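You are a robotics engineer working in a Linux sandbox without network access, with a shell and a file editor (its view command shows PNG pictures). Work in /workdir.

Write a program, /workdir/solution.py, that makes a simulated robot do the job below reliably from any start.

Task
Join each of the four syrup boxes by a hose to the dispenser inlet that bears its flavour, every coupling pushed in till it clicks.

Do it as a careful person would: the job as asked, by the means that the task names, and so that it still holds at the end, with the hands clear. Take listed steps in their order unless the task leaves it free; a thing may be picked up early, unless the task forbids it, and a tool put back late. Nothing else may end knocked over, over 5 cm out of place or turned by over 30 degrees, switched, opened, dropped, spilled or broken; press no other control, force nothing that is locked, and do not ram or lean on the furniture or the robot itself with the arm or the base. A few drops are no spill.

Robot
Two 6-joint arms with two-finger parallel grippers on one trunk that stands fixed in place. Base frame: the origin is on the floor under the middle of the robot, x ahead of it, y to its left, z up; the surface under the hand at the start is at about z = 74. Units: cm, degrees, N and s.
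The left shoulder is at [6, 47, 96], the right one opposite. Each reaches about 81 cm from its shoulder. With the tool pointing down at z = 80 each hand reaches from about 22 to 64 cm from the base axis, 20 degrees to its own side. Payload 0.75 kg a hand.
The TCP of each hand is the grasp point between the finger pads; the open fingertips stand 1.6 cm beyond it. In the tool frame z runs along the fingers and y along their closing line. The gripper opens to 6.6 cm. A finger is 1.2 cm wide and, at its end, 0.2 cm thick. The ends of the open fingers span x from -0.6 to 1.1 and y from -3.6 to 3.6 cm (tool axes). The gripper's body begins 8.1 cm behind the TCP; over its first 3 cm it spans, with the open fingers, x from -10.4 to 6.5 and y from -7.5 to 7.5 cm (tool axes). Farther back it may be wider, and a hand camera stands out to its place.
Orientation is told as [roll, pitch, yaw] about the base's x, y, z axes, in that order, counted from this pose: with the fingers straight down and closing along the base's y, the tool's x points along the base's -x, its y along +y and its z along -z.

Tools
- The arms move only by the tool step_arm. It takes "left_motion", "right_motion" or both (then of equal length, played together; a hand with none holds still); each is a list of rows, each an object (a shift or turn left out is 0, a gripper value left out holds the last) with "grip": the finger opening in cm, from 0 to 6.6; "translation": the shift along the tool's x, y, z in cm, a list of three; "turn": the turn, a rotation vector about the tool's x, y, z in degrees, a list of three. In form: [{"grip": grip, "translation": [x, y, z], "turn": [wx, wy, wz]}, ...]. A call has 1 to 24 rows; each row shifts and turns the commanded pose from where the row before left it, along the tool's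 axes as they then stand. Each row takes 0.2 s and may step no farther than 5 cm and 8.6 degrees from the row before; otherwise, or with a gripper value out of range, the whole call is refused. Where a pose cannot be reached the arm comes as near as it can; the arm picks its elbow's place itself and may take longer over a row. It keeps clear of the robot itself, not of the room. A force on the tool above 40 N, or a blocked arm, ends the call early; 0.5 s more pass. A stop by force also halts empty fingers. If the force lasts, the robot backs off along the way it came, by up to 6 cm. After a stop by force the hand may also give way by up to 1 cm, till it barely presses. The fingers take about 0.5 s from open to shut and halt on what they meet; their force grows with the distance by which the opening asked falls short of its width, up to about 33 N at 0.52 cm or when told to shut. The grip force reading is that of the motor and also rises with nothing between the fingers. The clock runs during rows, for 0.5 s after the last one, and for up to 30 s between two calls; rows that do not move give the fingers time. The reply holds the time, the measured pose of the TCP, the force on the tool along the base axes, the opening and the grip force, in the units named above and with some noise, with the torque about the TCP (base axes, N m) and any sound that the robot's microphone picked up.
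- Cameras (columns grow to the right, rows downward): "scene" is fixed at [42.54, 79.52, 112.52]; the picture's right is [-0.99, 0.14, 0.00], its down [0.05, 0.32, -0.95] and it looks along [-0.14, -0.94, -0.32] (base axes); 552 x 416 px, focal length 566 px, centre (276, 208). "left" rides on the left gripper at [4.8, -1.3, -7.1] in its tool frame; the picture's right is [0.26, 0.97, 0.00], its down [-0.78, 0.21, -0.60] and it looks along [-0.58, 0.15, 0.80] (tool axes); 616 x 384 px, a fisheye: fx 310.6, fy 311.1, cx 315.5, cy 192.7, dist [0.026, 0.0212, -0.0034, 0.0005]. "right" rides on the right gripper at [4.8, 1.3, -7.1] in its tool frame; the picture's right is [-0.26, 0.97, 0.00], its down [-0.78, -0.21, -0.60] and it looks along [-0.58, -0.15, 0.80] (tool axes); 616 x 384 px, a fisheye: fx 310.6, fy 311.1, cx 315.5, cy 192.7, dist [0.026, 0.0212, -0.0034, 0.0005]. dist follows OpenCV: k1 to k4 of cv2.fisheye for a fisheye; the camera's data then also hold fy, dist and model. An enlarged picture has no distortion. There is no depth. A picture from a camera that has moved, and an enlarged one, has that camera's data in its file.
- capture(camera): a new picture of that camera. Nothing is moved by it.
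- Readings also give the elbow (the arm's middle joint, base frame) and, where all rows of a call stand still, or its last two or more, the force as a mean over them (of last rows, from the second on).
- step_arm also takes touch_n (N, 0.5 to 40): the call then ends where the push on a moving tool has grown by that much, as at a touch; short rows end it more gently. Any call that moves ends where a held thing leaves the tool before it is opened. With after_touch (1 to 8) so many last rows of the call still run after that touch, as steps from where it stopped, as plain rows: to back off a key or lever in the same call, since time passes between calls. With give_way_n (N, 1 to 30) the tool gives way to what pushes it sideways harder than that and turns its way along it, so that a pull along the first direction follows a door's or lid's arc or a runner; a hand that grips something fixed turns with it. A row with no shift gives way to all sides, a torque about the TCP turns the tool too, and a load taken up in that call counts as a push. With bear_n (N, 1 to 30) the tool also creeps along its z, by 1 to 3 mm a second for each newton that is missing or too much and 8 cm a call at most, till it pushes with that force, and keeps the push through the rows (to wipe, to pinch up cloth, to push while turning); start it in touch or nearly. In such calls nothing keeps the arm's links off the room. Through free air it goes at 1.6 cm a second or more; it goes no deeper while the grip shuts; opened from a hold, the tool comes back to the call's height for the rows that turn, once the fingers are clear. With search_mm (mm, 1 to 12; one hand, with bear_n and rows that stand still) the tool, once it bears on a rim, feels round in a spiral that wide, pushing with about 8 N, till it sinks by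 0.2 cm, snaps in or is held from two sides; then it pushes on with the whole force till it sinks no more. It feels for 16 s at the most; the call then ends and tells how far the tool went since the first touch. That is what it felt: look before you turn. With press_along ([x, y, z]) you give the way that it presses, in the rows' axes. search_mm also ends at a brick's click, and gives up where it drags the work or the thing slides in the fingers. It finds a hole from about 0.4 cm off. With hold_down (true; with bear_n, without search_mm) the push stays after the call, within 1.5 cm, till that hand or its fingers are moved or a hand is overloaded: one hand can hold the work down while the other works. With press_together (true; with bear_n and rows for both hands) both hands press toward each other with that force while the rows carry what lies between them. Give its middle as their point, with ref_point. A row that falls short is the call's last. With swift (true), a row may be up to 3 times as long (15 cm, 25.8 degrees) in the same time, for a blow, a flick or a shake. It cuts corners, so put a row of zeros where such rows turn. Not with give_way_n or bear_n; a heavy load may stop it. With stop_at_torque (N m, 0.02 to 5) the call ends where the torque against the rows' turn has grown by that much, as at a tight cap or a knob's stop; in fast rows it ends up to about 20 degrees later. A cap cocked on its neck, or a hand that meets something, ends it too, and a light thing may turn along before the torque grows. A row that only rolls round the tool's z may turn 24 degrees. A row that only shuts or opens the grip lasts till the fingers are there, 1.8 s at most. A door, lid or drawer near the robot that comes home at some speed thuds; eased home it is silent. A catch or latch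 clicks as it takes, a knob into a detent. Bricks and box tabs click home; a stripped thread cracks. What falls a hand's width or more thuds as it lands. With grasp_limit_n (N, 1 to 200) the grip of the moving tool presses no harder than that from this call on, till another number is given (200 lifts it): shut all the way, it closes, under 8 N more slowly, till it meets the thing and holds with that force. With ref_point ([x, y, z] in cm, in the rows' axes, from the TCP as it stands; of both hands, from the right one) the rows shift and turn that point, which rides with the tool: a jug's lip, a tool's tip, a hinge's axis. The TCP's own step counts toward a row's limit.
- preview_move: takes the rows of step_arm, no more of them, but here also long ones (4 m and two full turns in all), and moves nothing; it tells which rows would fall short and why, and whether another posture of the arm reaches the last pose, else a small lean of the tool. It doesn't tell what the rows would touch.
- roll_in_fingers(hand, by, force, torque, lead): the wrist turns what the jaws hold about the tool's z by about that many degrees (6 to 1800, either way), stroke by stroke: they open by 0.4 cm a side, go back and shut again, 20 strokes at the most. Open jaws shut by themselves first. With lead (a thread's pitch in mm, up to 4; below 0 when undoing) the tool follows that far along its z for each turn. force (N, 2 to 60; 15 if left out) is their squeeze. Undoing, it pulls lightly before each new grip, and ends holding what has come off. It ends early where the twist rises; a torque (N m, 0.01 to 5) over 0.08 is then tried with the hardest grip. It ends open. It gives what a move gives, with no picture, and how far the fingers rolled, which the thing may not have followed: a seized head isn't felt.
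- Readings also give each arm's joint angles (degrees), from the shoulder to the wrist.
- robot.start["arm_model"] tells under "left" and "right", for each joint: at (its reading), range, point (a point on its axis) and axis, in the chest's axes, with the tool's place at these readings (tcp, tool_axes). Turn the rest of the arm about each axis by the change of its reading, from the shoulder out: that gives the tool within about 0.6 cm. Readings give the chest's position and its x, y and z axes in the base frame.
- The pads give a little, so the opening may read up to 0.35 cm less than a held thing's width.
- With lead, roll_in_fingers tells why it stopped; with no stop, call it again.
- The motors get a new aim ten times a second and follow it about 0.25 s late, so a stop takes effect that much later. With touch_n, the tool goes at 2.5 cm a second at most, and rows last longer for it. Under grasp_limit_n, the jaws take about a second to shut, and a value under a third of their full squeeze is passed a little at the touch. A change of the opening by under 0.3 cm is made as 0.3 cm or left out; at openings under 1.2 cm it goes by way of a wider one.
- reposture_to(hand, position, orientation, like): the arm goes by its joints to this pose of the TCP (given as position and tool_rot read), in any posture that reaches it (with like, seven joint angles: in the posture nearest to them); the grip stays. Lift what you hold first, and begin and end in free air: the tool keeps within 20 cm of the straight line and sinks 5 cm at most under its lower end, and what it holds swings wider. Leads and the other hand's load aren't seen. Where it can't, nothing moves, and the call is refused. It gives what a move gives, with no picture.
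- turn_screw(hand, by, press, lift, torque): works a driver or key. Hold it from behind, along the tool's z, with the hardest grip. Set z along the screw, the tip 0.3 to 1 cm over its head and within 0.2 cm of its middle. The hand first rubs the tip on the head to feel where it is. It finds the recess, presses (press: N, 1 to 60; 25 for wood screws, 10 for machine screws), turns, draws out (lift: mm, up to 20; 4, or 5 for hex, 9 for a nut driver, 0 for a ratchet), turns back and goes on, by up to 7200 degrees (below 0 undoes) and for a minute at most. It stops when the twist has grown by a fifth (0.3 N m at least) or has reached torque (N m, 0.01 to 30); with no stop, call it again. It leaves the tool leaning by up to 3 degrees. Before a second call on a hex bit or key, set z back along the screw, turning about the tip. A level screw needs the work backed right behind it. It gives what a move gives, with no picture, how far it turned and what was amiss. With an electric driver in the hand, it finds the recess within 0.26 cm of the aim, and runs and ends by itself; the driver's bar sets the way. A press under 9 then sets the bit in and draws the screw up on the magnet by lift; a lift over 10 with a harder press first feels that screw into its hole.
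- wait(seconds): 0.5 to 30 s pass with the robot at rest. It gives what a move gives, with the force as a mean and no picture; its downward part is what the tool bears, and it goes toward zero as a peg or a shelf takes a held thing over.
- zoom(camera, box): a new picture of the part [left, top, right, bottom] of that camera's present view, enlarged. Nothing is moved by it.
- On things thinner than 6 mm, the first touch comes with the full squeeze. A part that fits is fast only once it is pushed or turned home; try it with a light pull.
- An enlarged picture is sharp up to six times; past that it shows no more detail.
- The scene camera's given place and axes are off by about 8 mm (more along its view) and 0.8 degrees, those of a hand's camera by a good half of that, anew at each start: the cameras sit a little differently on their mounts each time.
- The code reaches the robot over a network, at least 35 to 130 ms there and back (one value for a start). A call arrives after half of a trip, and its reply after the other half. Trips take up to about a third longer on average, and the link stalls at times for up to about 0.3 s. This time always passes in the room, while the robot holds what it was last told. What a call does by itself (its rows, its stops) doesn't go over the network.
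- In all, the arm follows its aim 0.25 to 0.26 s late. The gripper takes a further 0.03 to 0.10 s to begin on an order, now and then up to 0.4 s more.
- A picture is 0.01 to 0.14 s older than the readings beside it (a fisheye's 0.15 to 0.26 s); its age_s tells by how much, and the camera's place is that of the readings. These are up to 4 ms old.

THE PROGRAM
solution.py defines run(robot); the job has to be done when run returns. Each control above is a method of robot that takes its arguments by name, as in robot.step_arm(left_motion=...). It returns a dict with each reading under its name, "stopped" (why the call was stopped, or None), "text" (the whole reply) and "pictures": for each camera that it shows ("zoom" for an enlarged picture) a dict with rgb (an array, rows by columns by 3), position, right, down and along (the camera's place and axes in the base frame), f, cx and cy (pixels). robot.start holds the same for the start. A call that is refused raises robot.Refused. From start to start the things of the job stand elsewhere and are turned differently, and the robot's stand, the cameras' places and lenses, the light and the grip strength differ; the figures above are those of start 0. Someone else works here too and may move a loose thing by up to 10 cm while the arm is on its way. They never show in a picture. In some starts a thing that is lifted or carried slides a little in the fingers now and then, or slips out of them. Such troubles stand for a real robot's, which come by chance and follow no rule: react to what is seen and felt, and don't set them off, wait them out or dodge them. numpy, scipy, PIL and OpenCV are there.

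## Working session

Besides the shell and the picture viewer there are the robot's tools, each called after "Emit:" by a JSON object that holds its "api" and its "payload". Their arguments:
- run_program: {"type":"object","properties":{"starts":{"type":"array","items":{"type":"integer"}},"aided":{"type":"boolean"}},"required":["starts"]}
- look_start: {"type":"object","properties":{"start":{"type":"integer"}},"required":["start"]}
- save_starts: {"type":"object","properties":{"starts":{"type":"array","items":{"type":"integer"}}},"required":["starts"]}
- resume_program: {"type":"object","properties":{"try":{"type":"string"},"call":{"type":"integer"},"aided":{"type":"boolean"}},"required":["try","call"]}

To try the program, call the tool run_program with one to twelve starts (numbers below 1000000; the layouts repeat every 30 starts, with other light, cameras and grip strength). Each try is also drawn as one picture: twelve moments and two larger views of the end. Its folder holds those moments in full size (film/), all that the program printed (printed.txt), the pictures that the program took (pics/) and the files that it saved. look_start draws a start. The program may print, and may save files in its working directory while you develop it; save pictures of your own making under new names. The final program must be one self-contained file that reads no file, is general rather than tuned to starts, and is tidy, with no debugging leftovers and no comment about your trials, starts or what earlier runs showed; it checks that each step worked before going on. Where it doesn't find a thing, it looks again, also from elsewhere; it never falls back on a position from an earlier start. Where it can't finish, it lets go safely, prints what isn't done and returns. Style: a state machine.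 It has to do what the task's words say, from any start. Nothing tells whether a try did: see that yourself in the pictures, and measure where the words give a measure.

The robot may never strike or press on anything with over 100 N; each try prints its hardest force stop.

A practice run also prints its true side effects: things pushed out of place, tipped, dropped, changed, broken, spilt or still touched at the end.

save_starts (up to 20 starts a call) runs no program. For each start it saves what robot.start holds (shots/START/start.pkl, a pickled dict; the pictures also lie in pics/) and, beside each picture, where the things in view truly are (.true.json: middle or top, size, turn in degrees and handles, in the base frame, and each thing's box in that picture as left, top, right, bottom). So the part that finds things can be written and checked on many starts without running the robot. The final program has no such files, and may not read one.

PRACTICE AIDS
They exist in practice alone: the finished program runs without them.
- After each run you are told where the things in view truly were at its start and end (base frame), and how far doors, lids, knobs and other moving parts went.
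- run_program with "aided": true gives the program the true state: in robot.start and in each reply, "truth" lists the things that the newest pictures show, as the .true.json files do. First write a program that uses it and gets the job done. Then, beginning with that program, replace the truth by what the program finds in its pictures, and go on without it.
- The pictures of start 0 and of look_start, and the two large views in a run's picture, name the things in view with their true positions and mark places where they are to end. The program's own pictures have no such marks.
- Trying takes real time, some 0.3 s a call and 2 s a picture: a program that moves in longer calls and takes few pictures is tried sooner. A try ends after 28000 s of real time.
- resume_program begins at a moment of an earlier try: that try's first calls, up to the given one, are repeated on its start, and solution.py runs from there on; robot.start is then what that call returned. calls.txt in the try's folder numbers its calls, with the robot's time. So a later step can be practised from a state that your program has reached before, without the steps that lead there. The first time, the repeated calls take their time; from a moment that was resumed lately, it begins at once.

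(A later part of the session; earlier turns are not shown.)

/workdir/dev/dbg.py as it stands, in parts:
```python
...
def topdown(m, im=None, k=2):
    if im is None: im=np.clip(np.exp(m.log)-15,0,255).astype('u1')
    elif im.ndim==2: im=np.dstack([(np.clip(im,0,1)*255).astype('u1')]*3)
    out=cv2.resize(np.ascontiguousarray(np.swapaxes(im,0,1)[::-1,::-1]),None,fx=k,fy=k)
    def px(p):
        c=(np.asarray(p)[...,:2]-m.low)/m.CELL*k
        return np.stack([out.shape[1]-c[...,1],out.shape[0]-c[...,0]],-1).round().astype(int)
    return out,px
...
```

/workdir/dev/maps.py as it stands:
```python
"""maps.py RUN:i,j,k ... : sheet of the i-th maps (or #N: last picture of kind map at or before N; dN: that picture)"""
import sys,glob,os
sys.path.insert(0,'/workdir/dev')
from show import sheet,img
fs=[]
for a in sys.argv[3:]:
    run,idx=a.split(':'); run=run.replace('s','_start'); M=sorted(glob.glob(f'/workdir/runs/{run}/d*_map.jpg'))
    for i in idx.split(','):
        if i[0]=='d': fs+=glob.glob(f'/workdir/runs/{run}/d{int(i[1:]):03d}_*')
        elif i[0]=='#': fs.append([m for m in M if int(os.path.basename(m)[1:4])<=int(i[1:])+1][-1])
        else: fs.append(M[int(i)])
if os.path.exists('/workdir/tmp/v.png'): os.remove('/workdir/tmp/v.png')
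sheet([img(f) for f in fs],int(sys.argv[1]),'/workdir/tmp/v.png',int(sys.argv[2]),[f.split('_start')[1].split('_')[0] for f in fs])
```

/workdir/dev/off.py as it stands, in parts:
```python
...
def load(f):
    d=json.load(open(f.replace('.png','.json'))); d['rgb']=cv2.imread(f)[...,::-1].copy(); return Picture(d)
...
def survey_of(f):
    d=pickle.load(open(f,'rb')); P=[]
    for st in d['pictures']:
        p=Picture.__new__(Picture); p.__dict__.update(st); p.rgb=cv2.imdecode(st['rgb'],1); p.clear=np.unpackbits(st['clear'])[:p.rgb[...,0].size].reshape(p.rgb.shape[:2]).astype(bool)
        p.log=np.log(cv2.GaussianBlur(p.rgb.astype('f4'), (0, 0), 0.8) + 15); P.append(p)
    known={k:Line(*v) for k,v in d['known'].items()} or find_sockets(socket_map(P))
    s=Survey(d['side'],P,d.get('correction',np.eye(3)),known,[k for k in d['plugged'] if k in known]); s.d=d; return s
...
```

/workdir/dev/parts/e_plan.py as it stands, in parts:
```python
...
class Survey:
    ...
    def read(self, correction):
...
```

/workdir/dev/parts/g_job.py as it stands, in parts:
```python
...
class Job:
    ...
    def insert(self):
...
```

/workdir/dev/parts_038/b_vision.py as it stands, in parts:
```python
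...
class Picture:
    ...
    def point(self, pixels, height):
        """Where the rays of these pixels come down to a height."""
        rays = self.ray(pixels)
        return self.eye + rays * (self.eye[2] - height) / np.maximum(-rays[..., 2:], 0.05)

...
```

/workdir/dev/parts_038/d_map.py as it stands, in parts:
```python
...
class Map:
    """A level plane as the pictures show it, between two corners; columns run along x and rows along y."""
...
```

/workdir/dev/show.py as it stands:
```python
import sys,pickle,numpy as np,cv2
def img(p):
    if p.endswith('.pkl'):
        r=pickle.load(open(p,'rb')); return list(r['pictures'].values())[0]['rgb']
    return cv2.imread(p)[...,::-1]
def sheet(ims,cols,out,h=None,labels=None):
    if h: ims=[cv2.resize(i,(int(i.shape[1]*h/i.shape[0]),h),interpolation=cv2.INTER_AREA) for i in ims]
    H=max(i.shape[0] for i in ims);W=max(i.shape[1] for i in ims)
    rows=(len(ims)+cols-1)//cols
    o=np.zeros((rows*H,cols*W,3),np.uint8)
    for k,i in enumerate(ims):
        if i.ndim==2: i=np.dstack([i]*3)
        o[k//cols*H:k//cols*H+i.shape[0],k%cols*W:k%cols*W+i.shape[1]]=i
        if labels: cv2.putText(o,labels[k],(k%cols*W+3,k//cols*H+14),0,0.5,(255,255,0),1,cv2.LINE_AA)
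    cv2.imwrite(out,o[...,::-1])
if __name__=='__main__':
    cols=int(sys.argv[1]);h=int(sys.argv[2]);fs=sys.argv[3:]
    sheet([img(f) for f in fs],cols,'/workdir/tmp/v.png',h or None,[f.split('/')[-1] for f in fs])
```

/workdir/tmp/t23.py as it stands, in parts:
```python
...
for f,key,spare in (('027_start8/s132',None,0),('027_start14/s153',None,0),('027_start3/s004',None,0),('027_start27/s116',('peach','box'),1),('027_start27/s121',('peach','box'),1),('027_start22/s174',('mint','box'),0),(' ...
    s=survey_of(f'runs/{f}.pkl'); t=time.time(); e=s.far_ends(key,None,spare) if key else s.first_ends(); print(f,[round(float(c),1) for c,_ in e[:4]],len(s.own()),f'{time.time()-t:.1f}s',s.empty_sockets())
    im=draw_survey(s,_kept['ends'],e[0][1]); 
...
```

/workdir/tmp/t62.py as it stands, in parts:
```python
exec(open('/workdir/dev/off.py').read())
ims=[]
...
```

View /workdir/tmp/v.png

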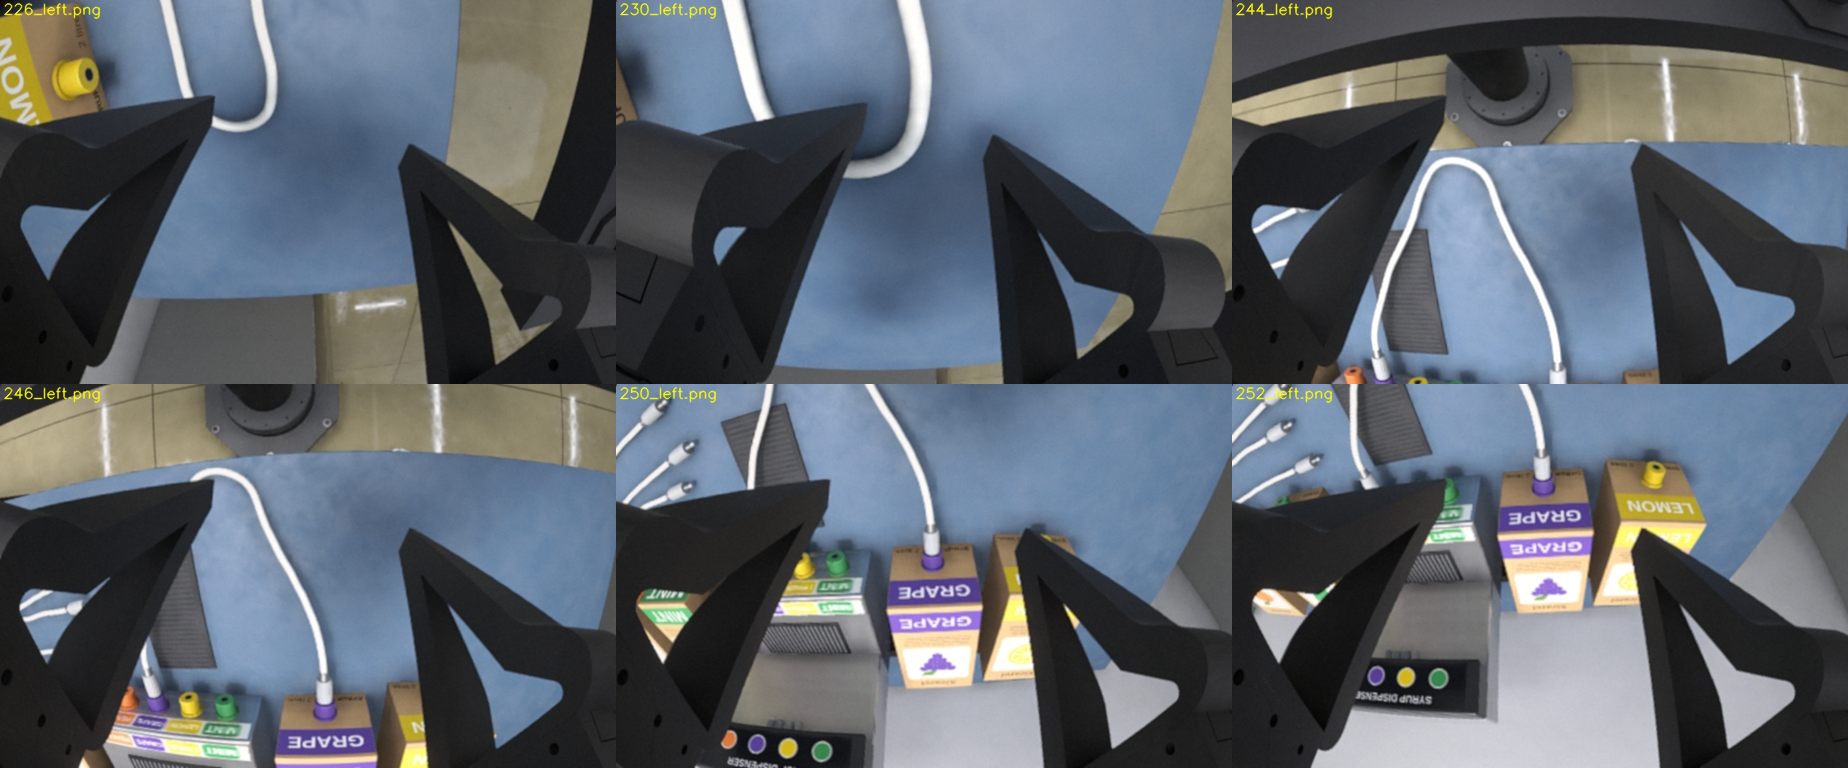

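```bash
cd /workdir; cat dev/off.py; cat dev/lib.py | head -60; sed -n 1,90p dev/parts/b_vision.py
```

```text
import glob,json,os,sys,pickle,types,time
exec(''.join(open(f).read() for f in sorted(glob.glob('/workdir/dev/parts/*.py'))))
_d=open('/workdir/dev/dbg.py').read()
exec(_d.split('_locate, _refine')[0]); exec('def truth_marks'+_d.split('def truth_marks')[1].split('_truths = []')[0])
note=lambda *a: print(*[fmt(x) for x in a])
def keep(what,*a):
    if what=='ends': _kept['ends']=a[1]
sys.path.insert(0,'/workdir/dev')
from show import sheet
def load(f):
    d=json.load(open(f.replace('.png','.json'))); d['rgb']=cv2.imread(f)[...,::-1].copy(); return Picture(d)
def views_of(f, h):
    out=[]
    for v in pickle.load(open(f,'rb'))[h]:
        p=Picture(v['data']); pose=Pose(*v['pose']); p.eye-=pose.axes@v['error']; p.leave_out(Fingers(v['opening']),pose); out.append(p)
    return out
def survey_of(f):
    d=pickle.load(open(f,'rb')); P=[]
    for st in d['pictures']:
        p=Picture.__new__(Picture); p.__dict__.update(st); p.rgb=cv2.imdecode(st['rgb'],1); p.clear=np.unpackbits(st['clear'])[:p.rgb[...,0].size].reshape(p.rgb.shape[:2]).astype(bool)
        p.log=np.log(cv2.GaussianBlur(p.rgb.astype('f4'), (0, 0), 0.8) + 15); P.append(p)
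    known={k:Line(*v) for k,v in d['known'].items()} or find_sockets(socket_map(P))
    s=Survey(d['side'],P,d.get('correction',np.eye(3)),known,[k for k in d['plugged'] if k in known]); s.d=d; return s
def arms_of(start):
    r=types.SimpleNamespace(start=pickle.load(open(f'/workdir/shots/{start%30}/start.pkl','rb')))
    return {1:Arm(r,'left'),-1:Arm(r,'right')}
def picture_of(st):
    p=Picture.__new__(Picture); p.__dict__.update(st); p.rgb=cv2.imdecode(st['rgb'],1); p.clear=np.unpackbits(st['clear'])[:p.rgb[...,0].size].reshape(p.rgb.shape[:2]).astype(bool)
    p.log=np.log(cv2.GaussianBlur(p.rgb.astype('f4'), (0, 0), 0.8) + 15); return p
import numpy as np, os, sys, pickle, time, cv2
from scipy.spatial.transform import Rotation as Rot
np.set_printoptions(precision=2,suppress=True,linewidth=200)
R0=np.diag([-1.,1.,-1.])
def rot_of(rpy): return Rot.from_euler('xyz',rpy,degrees=True).as_matrix()@R0
def pose(r,h): return np.array(r[h+'_position'],float), rot_of(r[h+'_tool_rot'])
def rows_to(p0,Ra,p1,Rb,step=3.0,ang=7.0):
    rv=Rot.from_matrix(Ra.T@Rb).as_rotvec()
    n=int(max(1,np.ceil(np.linalg.norm(p1-p0)/step),np.ceil(np.degrees(np.linalg.norm(rv))/ang)))
    rows=[];R=Ra
    for i in range(n):
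        rows.append({'translation':(R.T@(p1-p0)/n).tolist(),'turn':np.degrees(rv/n).tolist()})
        R=R@Rot.from_rotvec(rv/n).as_matrix()
    return rows
def project(c,P):
    P=np.atleast_2d(P)-c['position']
    x,y,z=P@c['right'],P@c['down'],P@c['along']
    if c.get('model')=='fisheye':
        r=np.hypot(x,y)+1e-12; t=np.arctan2(r,z); k=c['dist']
        td=t*(1+k[0]*t**2+k[1]*t**4+k[2]*t**6+k[3]*t**8)
        return np.stack([c['cx']+c['f']*td*x/r,c['cy']+c['fy']*td*y/r],1)
    return np.stack([c['cx']+c['f']*x/z,c['cy']+c['f']*y/z],1)
def rays(c,uv):
    uv=np.atleast_2d(uv).astype(float)
    a=(uv[:,0]-c['cx'])/c['f']; b=(uv[:,1]-c['cy'])/c.get('fy',c['f'])
    if c.get('model')=='fisheye':
        td=np.hypot(a,b)+1e-12; t=td.copy(); k=c['dist']
        for i in range(10): t=td/(1+k[0]*t**2+k[1]*t**4+k[2]*t**6+k[3]*t**8)
        d=np.stack([np.sin(t)*a/td,np.sin(t)*b/td,np.cos(t)],1)
    else:
        d=np.stack([a,b,np.ones_like(a)],1); d/=np.linalg.norm(d,axis=1)[:,None]
    return d@np.array([c['right'],c['down'],c['along']])
def log(*a):
    with open('log.txt','a') as f: print(*a,file=f)
class Arm:
    def __init__(s,robot,h):
        s.robot=robot;s.h=h;s.p,s.R=pose(robot.start,h);s.r=robot.start;s.n=0
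    def log(s,tag):
        r=s.r;h=s.h
        extra=[l for l in r['text'].split('\n') if not l.startswith(('left_','right_','chest','time','left joints','right joints'))]
        log(tag,'cmd',s.p,'->',r[h+'_position'],r[h+'_tool_rot'],'F',r[h+'_force'],'op',r[h+'_opening'],r[h+'_grasp_force'],'t',r['time'],r['stopped'] or '',extra or '')
    def step(s,rows,tag='',**kw):
        for i in range(0,len(rows),24):
            s.r=s.robot.step_arm(**{s.h+'_motion':rows[i:i+24]},**kw)
        if s.r['stopped'] or 'out of reach' in s.r['text']: s.p,s.R=pose(s.r,s.h)
        s.log(tag);return s.r
    def go(s,p1,rpy=None,step=3.0,grip=None,hold=0,**kw):
        R1=s.R if rpy is None else (rot_of(rpy) if np.ndim(rpy)==1 else rpy)
        p1=np.array(p1,float)
        rows=rows_to(s.p,s.R,p1,R1,step)+[{} for _ in range(hold)]
        if grip is not None: rows[0]['grip']=grip
        s.p,s.R=p1,R1
        return s.step(rows,'go',**kw)
    def rel(s,d,**kw): return s.go(s.p+np.array(d),**kw)
    def grip(s,g,**kw): return s.step([{'grip':g}],'grip',**kw)
    def save(s,r,name):
        pickle.dump(r,open(f'{name}.pkl','wb'))
    def cap(s,name,cam=None):
        r=s.robot.capture(camera=cam or s.h); r['arm']={k:v for k,v in s.r.items() if k not in('pictures',)}; s.save(r,name); return r['pictures'][cam or s.h]
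    def zoom(s,name,box,cam=None):
# ------------------------------------------------------------------ pictures and outline fitting

class Picture:
    """An image with the model of the camera that took it."""

    def __init__(self, data):
        self.rgb = data['rgb']
        self.size = np.array(self.rgb.shape[1::-1])
        self.eye = np.array(data['position'], float)
        self.axes = np.array([data['right'], data['down'], data['along']], float)
        self.focal = np.array([data['f'], data.get('fy', data['f'])])
        self.centre = np.array([data['cx'], data['cy']])
        self.fisheye = data['dist'] if data.get('model') == 'fisheye' else None
        self.log = np.log(cv2.GaussianBlur(self.rgb.astype('f4'), (0, 0), 0.8) + 15)
        self.clear = np.pad(np.ones(self.size[::-1] - 8, bool), 4)

    def project(self, points):
        local = (points - self.eye) @ self.axes.T
        sideways, ahead = local[..., :2], local[..., 2:]
        if self.fisheye is None:
            return self.centre + self.focal * sideways / np.maximum(ahead, 1e-3)
        radius = np.linalg.norm(sideways, axis=-1, keepdims=True) + 1e-9
        angle = np.arctan2(radius, ahead)
        bent = angle * np.polyval([*self.fisheye[::-1], 1], angle ** 2)
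        return self.centre + self.focal * sideways * bent / radius

    def ray(self, pixels):
        sideways = (np.asarray(pixels) - self.centre) / self.focal
        bent = np.linalg.norm(sideways, axis=-1, keepdims=True) + 1e-9
        angle = np.arctan(bent)
        for _ in range(0 if self.fisheye is None else 6):
            angle = bent / np.polyval([*self.fisheye[::-1], 1], angle ** 2)
        return np.concatenate([sideways / bent * np.sin(angle), np.cos(angle)], -1) @ self.axes

    def point(self, pixels, height):
        """Where the rays of these pixels come down to a height."""
        rays = self.ray(pixels)
        return self.eye + rays * (self.eye[2] - height) / np.maximum(-rays[..., 2:], 0.05)

    def shows(self, pixels):
        column, row = np.moveaxis(np.clip(pixels, 0, self.size - 1).astype(int), -1, 0)
        return self.clear[row, column]

    def leave_out(self, fingers, pose):
        """Marks the pixels that show the fingers."""
        pixels = np.indices(self.size).T + 0.5
        self.clear &= ~fingers.hide(pose.to_tool(self.eye), self.ray(pixels) @ pose.axes)

    def pixels_per_cm(self, point):
        return np.linalg.norm(self.project(point + 0.1 * self.axes[0]) - self.project(point)) * 10


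def sample(image, pixels):
    """Values of an image at a two-dimensional array of places."""
    return cv2.remap(image, (pixels - 0.5).astype('f4'), None, cv2.INTER_LINEAR, borderMode=cv2.BORDER_REPLICATE)


@dataclass
class Lathe:
    """A turned shape, given by pairs (distance from its front end, radius)."""
    middle: float
    profile: list
    rims: list
    flanks: list

    def hides(self, line, eye, points):
        """Which of the points lie behind this shape as seen from the eye."""
        steps = np.r_[0.03, np.arange(0.06, 7, 0.07)][:, None]
        local = (points[:, None] + steps * unit(eye - points)[:, None] - line.origin) @ axes_along(line.axis).T
        lengths, radii = np.array(self.profile).T
        radius = np.interp(local[..., 0], lengths + 1e-6 * np.arange(len(lengths)), radii, left=0, right=0)
        return (np.hypot(local[..., 1], local[..., 2]) < radius - 0.004).any(1)

    def outline(self, line, eye):
        """Points of the visible edges, and the edges' directions there."""
        frame = axes_along(line.axis)
        seen_from = frame @ (eye - line.origin)
        facing = np.arctan2(seen_from[2], seen_from[1])
        rows = []
        around = facing + (np.arange(40) + 0.5) * np.pi / 20
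        for length, radius in self.rims:
            rows += [(length, radius * np.cos(a), radius * np.sin(a), 0, -np.sin(a), np.cos(a)) for a in around]
        for first, last, radius in self.flanks:
            half = np.arccos(min(1, radius / np.hypot(*seen_from[1:])))
            for a, length in itertools.product((facing - half, facing + half), np.arange(first, last, 0.12)):
                rows.append((length, radius * np.cos(a), radius * np.sin(a), 1, 0, 0))
        rows = np.array(rows)
        points, tangents = line.origin + rows[:, :3] @ frame, rows[:, 3:] @ frame
        visible = ~self.hides(line, eye, points)
        return points[visible], tangents[visible]
```

```bash
cd /workdir; cat > tmp/t70.py <<'E'
exec(open('/workdir/dev/off.py').read())
import glob
p=load('runs/039_start0/pics/226_left.png')
print(p.point(np.array([[280.,295],[150,298],[400,280],[460,100],[245,128]]),74))
# wide maps from the surveys of several runs
ims=[];names=[]
for f in ['039_start0/s047','039_start0/s052','039_start12/s003','039_start21/s003','039_start16/s003','039_start4/s003']:
    s=survey_of(f'runs/{f}.pkl'); d=s.dispenser
    lo=np.array([d[0]-42,d[1]+min(0,s.side*75),0]); hi=np.array([d[0]+25,d[1]+max(0,s.side*75),0])
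    m=Map(s.pictures,lo,hi,74); im,px=topdown(m,k=1.2)
    for y in range(0,80,10):
        cv2.line(im,px([d[0]-42,d[1]+s.side*y]),px([d[0]-39,d[1]+s.side*y]),(255,0,0),1); cv2.putText(im,str(y),px([d[0]-38,d[1]+s.side*y]),0,.4,(255,255,0),1)
    ims.append(im); names.append(f[9:]+f' yd{d[1]:.0f} xf{d[0]:.0f}')
sheet(ims,3,'tmp/v.png',400,names)
E
python3 tmp/t70.py
```

```text
[[46.09 59.7  74.  ]
 [65.81 61.18 74.  ]
 [30.91 57.9  74.  ]
 [28.18 35.07 74.  ]
 [45.88 36.75 74.  ]]
```

View /workdir/tmp/v.png

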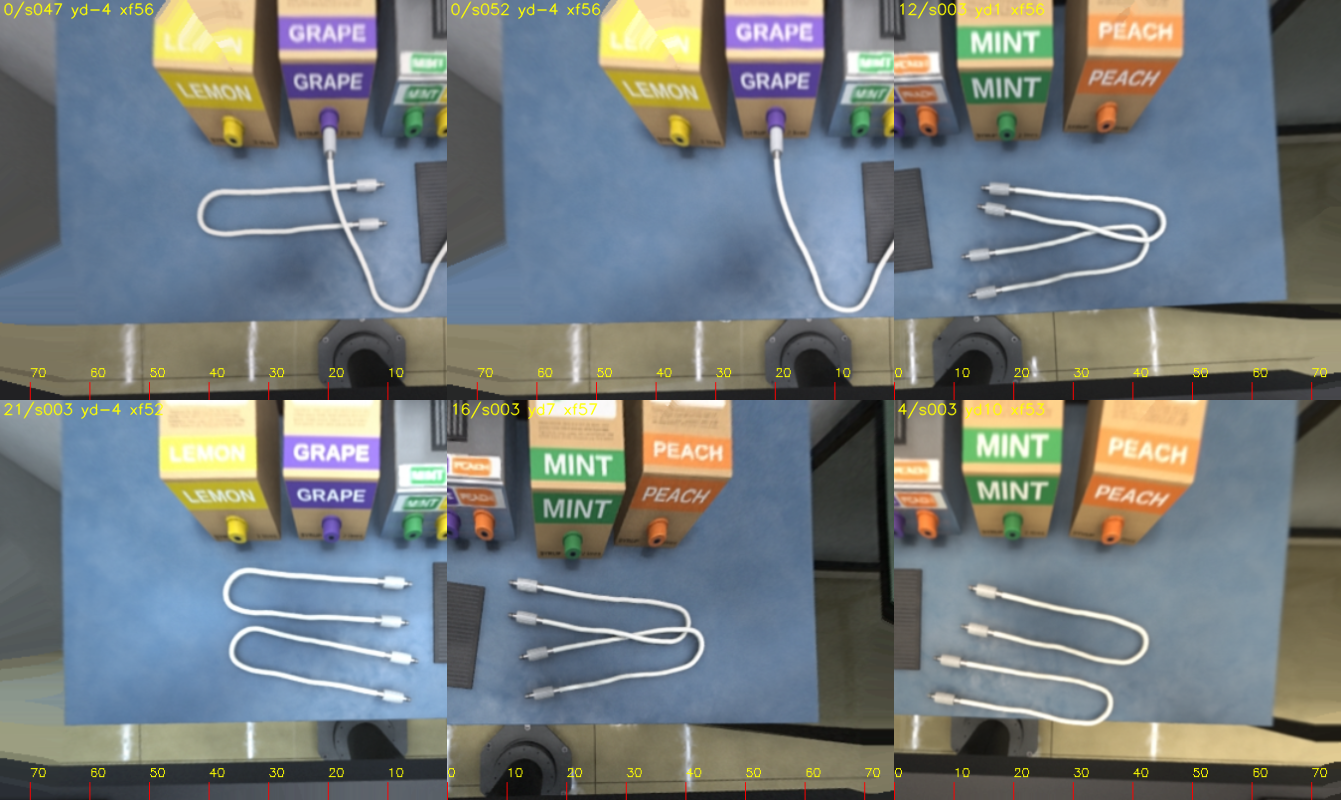

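```bash
cd /workdir; cp solution.py tmp/sol_039.py; cat > solution.py <<'E'
def run(robot):
    r=robot.capture(camera='left'); print(r['text'][:600])
    r=robot.step_arm(left_motion=[{'grip':3.0}],grasp_limit_n=200); print(r['text'][:600])
    r=robot.capture(camera='left')
    r=robot.step_arm(left_motion=[{'translation':[0.33,0,-1.67]}]*3+[{}]); print(r['text'][:600])
    r=robot.capture(camera='left')
    r=robot.step_arm(left_motion=[{'translation':[0,0,-2.4]}]*4+[{}]); print(r['text'][:600])
    r=robot.capture(camera='left')
    r=robot.wait(seconds=2)
    r=robot.capture(camera='left')
E
```

```text
(no output)
```

Emit:
{"api": "resume_program", "payload": {"try": "039_start0", "call": 208}}

```text
start 0: the program ran to its end; ended at 278 s after 9 calls; force stops 0; side effects: sl hose2 a on the floor; sl hose2 b on the floor; picture: runs/040_start0/film.png
truly, at the start (base frame, cm): syrup hose middle [36.1, 21.2, 74.5]; hose coupling middle [31.9, 5.6, 74.9], turned 175.0 degrees; hose coupling middle [38.3, 5.2, 74.9], turned 173.0 degrees; syrup hose middle [46.3, 24.6, 74.5]; hose coupling middle [43.7, 8.7, 74.9], turned -179.0 degrees; hose coupling middle [50.1, 8.9, 74.9], turned 179.0 degrees; syrup hose middle [41.1, -32.2, 74.5]; hose coupling middle [33.7, -17.9, 74.9], turned -165.0 degrees; hose coupling middle [39.8, -16.1, 74.9], turned -166.0 degrees; syrup hose middle [50.7, -34.6, 74.5]; hose coupling middle [45.0, -19.5, 74.9], turned -171.0 degrees; hose coupling middle [51.3, -18.4, 74.9], turned -173.0 degrees; drip mat middle [45.8, -4.6, 74.2], turned -91.0 degrees; mint syrup box middle [66.0, -24.5, 79.7], turned -89.0 degrees; grape syrup box middle [67.9, 15.0, 79.7], turned -90.0 degrees; peach syrup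 box middle [67.0, -40.4, 79.7], turned -98.0 degrees
truly, at the end (base frame, cm): syrup hose middle [40.0, 3.9, 76.1]; hose coupling middle [54.8, -7.5, 78.2], turned -93.0 degrees; hose coupling middle [54.9, 15.0, 78.2], turned -93.0 degrees; syrup hose middle [22.8, 62.2, 0.7]; hose coupling middle [31.4, 48.6, 0.9], turned -147.0 degrees; syrup hose middle [41.1, -32.2, 74.5]; hose coupling middle [33.7, -17.9, 74.9], turned -165.0 degrees; hose coupling middle [39.8, -16.1, 74.9], turned -166.0 degrees; syrup hose middle [50.7, -34.6, 74.5]; hose coupling middle [45.0, -19.5, 74.9], turned -171.0 degrees; hose coupling middle [51.3, -18.4, 74.9], turned -173.0 degrees; lemon syrup box middle [66.7, 28.4, 79.7], turned -93.0 degrees
taken
time: 272.0
left_position: [35.25, 50.51, 77.13]
left_tool_rot: [0.2, 0.0, 69.0]
left_force: [1.9, 1.7, 2.1]
left_mean force: [1.69, 1.1, 2.14]
left_torque: [0.03, 0.06, -0.08]
left_opening: 3.03
left_grasp_force: 0.0
left_joint angles: [-6.8, 16.8, 0.0, 132.9, 0.0, 30.5, 62.2]
left_elbow: [20.29, 48.68, 122.99]
right_position: [29.78, -41.95, 103.64]
right_tool_rot: [-0.4, 0.9, -0.2]
right_force: [0.7, 0.5, 0.4]
right_mean force: [1.43, 0.63, -0.04]
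right_torque: [-0.04, 0.0, -0.05]
right_opening: 2.95
right_grasp_force: 0.1
right_joint angles: [12.2, -21.1, 0.0, 115.9, -0.2, 86.2, 12.3]
righ
time: 273.4
left_position: [34.44, 49.56, 81.62]
left_tool_rot: [1.1, 0.5, 69.1]
left_force: [3.1, 0.9, 0.4]
left_torque: [-0.01, -0.09, -0.08]
left_opening: 3.03
left_grasp_force: 0.0
left_joint angles: [-5.2, 8.0, 0.0, 132.9, 0.0, 40.3, 63.8]
left_elbow: [15.99, 47.91, 124.91]
right_position: [29.78, -41.95, 103.64]
right_tool_rot: [-0.4, 0.9, -0.2]
right_force: [1.5, 0.1, 0.1]
right_torque: [-0.01, -0.03, -0.09]
right_opening: 2.95
right_grasp_force: 0.0
right_joint angles: [12.2, -21.1, 0.0, 115.9, -0.2, 86.2, 12.3]
right_elbow: [0.9, -48.1, 126.09]
left joints allow a turn about the tool'
time: 275.0
left_position: [34.27, 49.49, 90.88]
left_tool_rot: [1.6, 0.8, 69.1]
left_force: [-0.1, 1.3, -5.1]
left_torque: [-0.01, -0.11, -0.02]
left_opening: 3.03
left_grasp_force: 0.0
left_joint angles: [-5.1, -4.9, 0.0, 126.1, 0.1, 60.6, 63.9]
left_elbow: [9.39, 47.31, 126.4]
right_position: [29.78, -41.95, 103.64]
right_tool_rot: [-0.4, 0.9, -0.2]
right_force: [0.7, 0.6, -1.1]
right_torque: [-0.04, 0.01, -0.05]
right_opening: 2.95
right_grasp_force: 0.0
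right_joint angles: [12.1, -21.1, 0.0, 115.9, -0.2, 86.2, 12.3]
right_elbow: [0.9, -48.1, 126.09]
left joints allow a turn about the tool
```

```bash
cd /workdir; ls runs/040_start0/pics; python3 - <<'E'
import sys,glob; sys.path.insert(0,'dev')
from show import sheet,img
fs=sorted(glob.glob('runs/040_start0/pics/*_left.png'))[-5:]
sheet([img(f) for f in fs],3,'tmp/v.png',384,[f[-12:] for f in fs])
E
```

```text
242_left.json
242_left.png
244_left.json
244_left.png
246_left.json
246_left.png
248_left.json
248_left.png
250_left.json
250_left.png
```

View /workdir/tmp/v.png

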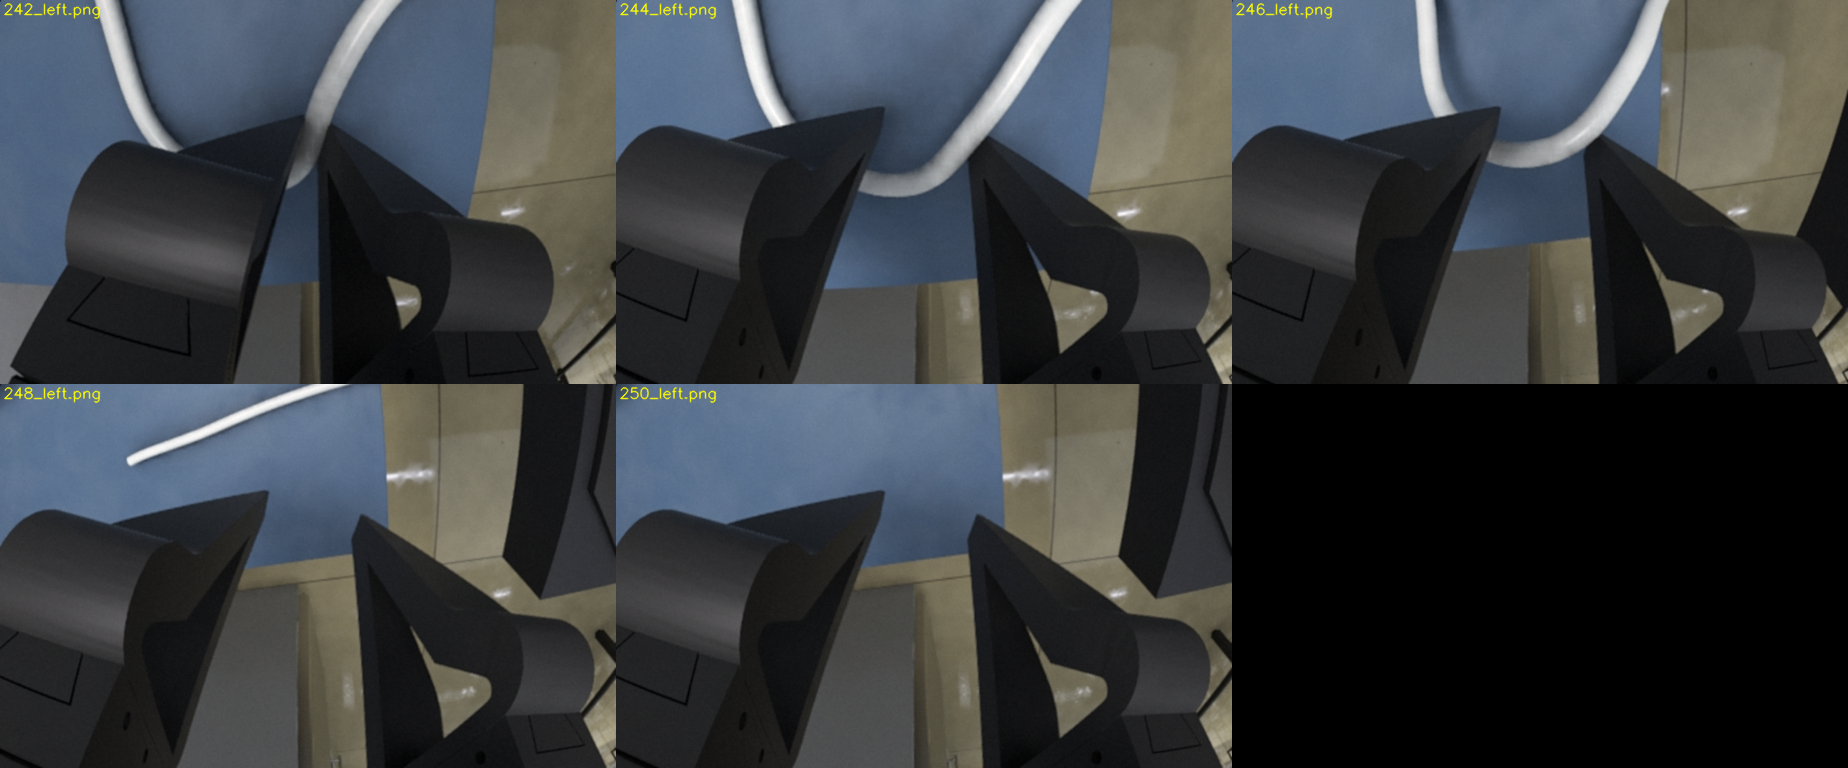

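```bash
cd /workdir; cp tmp/sol_039.py solution.py; python3 dev/sum.py 039 | fold -w 250; python3 dev/maps.py 4 300 039s4:#43,#48 039s10:#49,#54,#59 039s12:#67,#72 039s21:#71,#76
```

```text
== 039_start0
 | gb m0 L OK | gi m7 L shift | gi m28 R OK | lb m4 L TUG#47 !!lb m- choose no coupling seen #52 | lb m3 L TUG#53 !!look sockets are not in sight #58 !!look sockets are not in sight #59 !!look sockets are not in sight #60 !!look sockets are not in si
ght #61 !!look sockets are not in sight #62 !!look sockets are not in sight #63 !!look sockets are not in sight #64 || PAIRS ['leb lo', 'lo lo'] #67
== 039_start10
 | gb m6 L OK | gi m17 R OK | lb m0 R shift !!go_to_coupling coupling does not lie open wh #48 | lb m5 L TUG#49 | lb m16 L TUG#54 | lb m5 L !!pick stopped in row 6 (left hand): held thin #63 | lb m5 L p3.9 OK | li m4 L TUG#83 !!pick pose out of reach
 #87 | li m0 L TUG#88 | li m23 R p3.9 !!go_to_coupling coupling does not lie open wh #97 | li m26 R TUG#98 | li m25 R OK | mb m4 R OK | mi m15 R OK | pb m1 R TUG#160 !!pick fingers do not hold what they should #164 | pb m10 R TUG#165 | pb m4 R OK | p
i m5 R p2.9 OK || PAIRS ['grb gri', 'leb lei', 'mib mii', 'peb pei'] #215
== 039_start12
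 | mb m2 R OK | mi m20 R TUG#22 | mi m16 R shift | mi m29 L !!go_to_coupling coupling does not lie open wh #36 | mi m29 R TUG#37 | mi m24 R shift | mi m32 L OK | pb m3 R TUG#67 | pb m4 R OK | pi m20 R !!go_to_coupling coupling does not lie open wh #9
6 | pi m21 R TUG#97 | pi m32 R OK(15,14) | gb m2 L OK | gi m9 L shift | gi m25 L shift | gi m24 L shift | gi m21 L shift !!m1 choose it not clear which coupling ends hose #173 | gi m2 R shift ? WRONG#174 !!go_to_coupling coupling does not lie open wh
 #178 | gi m2 L TUG#179 ? | gi m12 L shift | gi m3 R p3.9 WRONG#189 !!go_to_coupling coupling does not lie open wh #193 | gi m7 R TUG#194 | gi m8 L TUG#199 !!go_to_coupling hose does not lie where it wa #202 | gi m9 L TUG#203 | gi m11 L TUG#208 | gi 
m10 L TUG#213 !!pick fingers do not hold what they should #217 || PAIRS ['grb lo', 'lo lo', 'mib mii', 'peb pei'] #221
== 039_start16
 | mb m2 R OK | mi m11 R TUG#22 | mi m17 R TUG#27 !!go_to_coupling hoses no longer lie as they d #29 | mi m15 R TUG#30 | mi m16 R TUG#35 | mi m16 R TUG#40 | mi m17 R TUG#45 | mi m16 R TUG#50 | mi m16 R TUG#55 | mi m16 R TUG#60 | mi m14 L TUG#65 | mi 
m16 R TUG#70 | mi m12 R TUG#75 | mi m14 R TUG#80 | mi m14 L TUG#85 | mi m13 R TUG#90 | mi m14 R TUG#95 | mi m15 R TUG#100 | mi m15 R TUG#105 | mi m13 R TUG#110 | mi m13 R TUG#115 | mi m15 R TUG#120 | mi m13 R TUG#125 | mi m14 R TUG#130 | mi m13 R TUG
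#135 | mi m13 R TUG#140 | mi m14 R TUG#145 !!release pose out of reach #149 || PAIRS ['lo lo', 'lo mib'] #153
== 039_start21
 | gb m1 L OK | gi m11 L shift | gi m32 L shift | gi m44 R OK(13,12) | lb m5 L TUG#71 | lb m4 L OK | li m18 L TUG#95 | li m1 L TUG#100 | li m19 R TUG#105 !!look stopped in row 4 (right hand): force on #109 !!look stopped in row 2 (right hand): force 
on #109 !!release stopped in row 5 (right hand): force #109 !!look stopped in row 3 (right hand): force on #109 !!look stopped in row 2 (right hand): force on #109 !!look stopped in row 2 (right hand): force on #109 !!look stopped in row 2 (right han
d): force on #109 !!look stopped in row 2 (right hand): force on #109 !!finish stopped in row 3 (right hand): force  #109
== 039_start4
 | mb m2 R OK | mi m9 L OK | pb m3 R TUG#43 | pb m5 R OK | pi m19 R OK | gb m2 L OK !!m2 choose it not clear which coupling ends hose #117 | gi m1 L shift ? | gi m0 L TUG#123 ? | gi m2 L TUG#128 | gi m9 L WRONG#133 !!go_to_coupling coupling does not 
lie open wh #137 | gi m3 L TUG#138 | gi m2 L OK | lb m4 L TUG#165 !!pick fingers do not hold what they should #169 | lb m4 L TUG#170 !!pick fingers do not hold what they should #174 | lb m4 L TUG#175 !!pick fingers do not hold what they should #179 |
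 lb m3 L OK | li m14 L OK || PAIRS ['grb gri', 'leb lei', 'mib mii', 'peb pei'] #225
```

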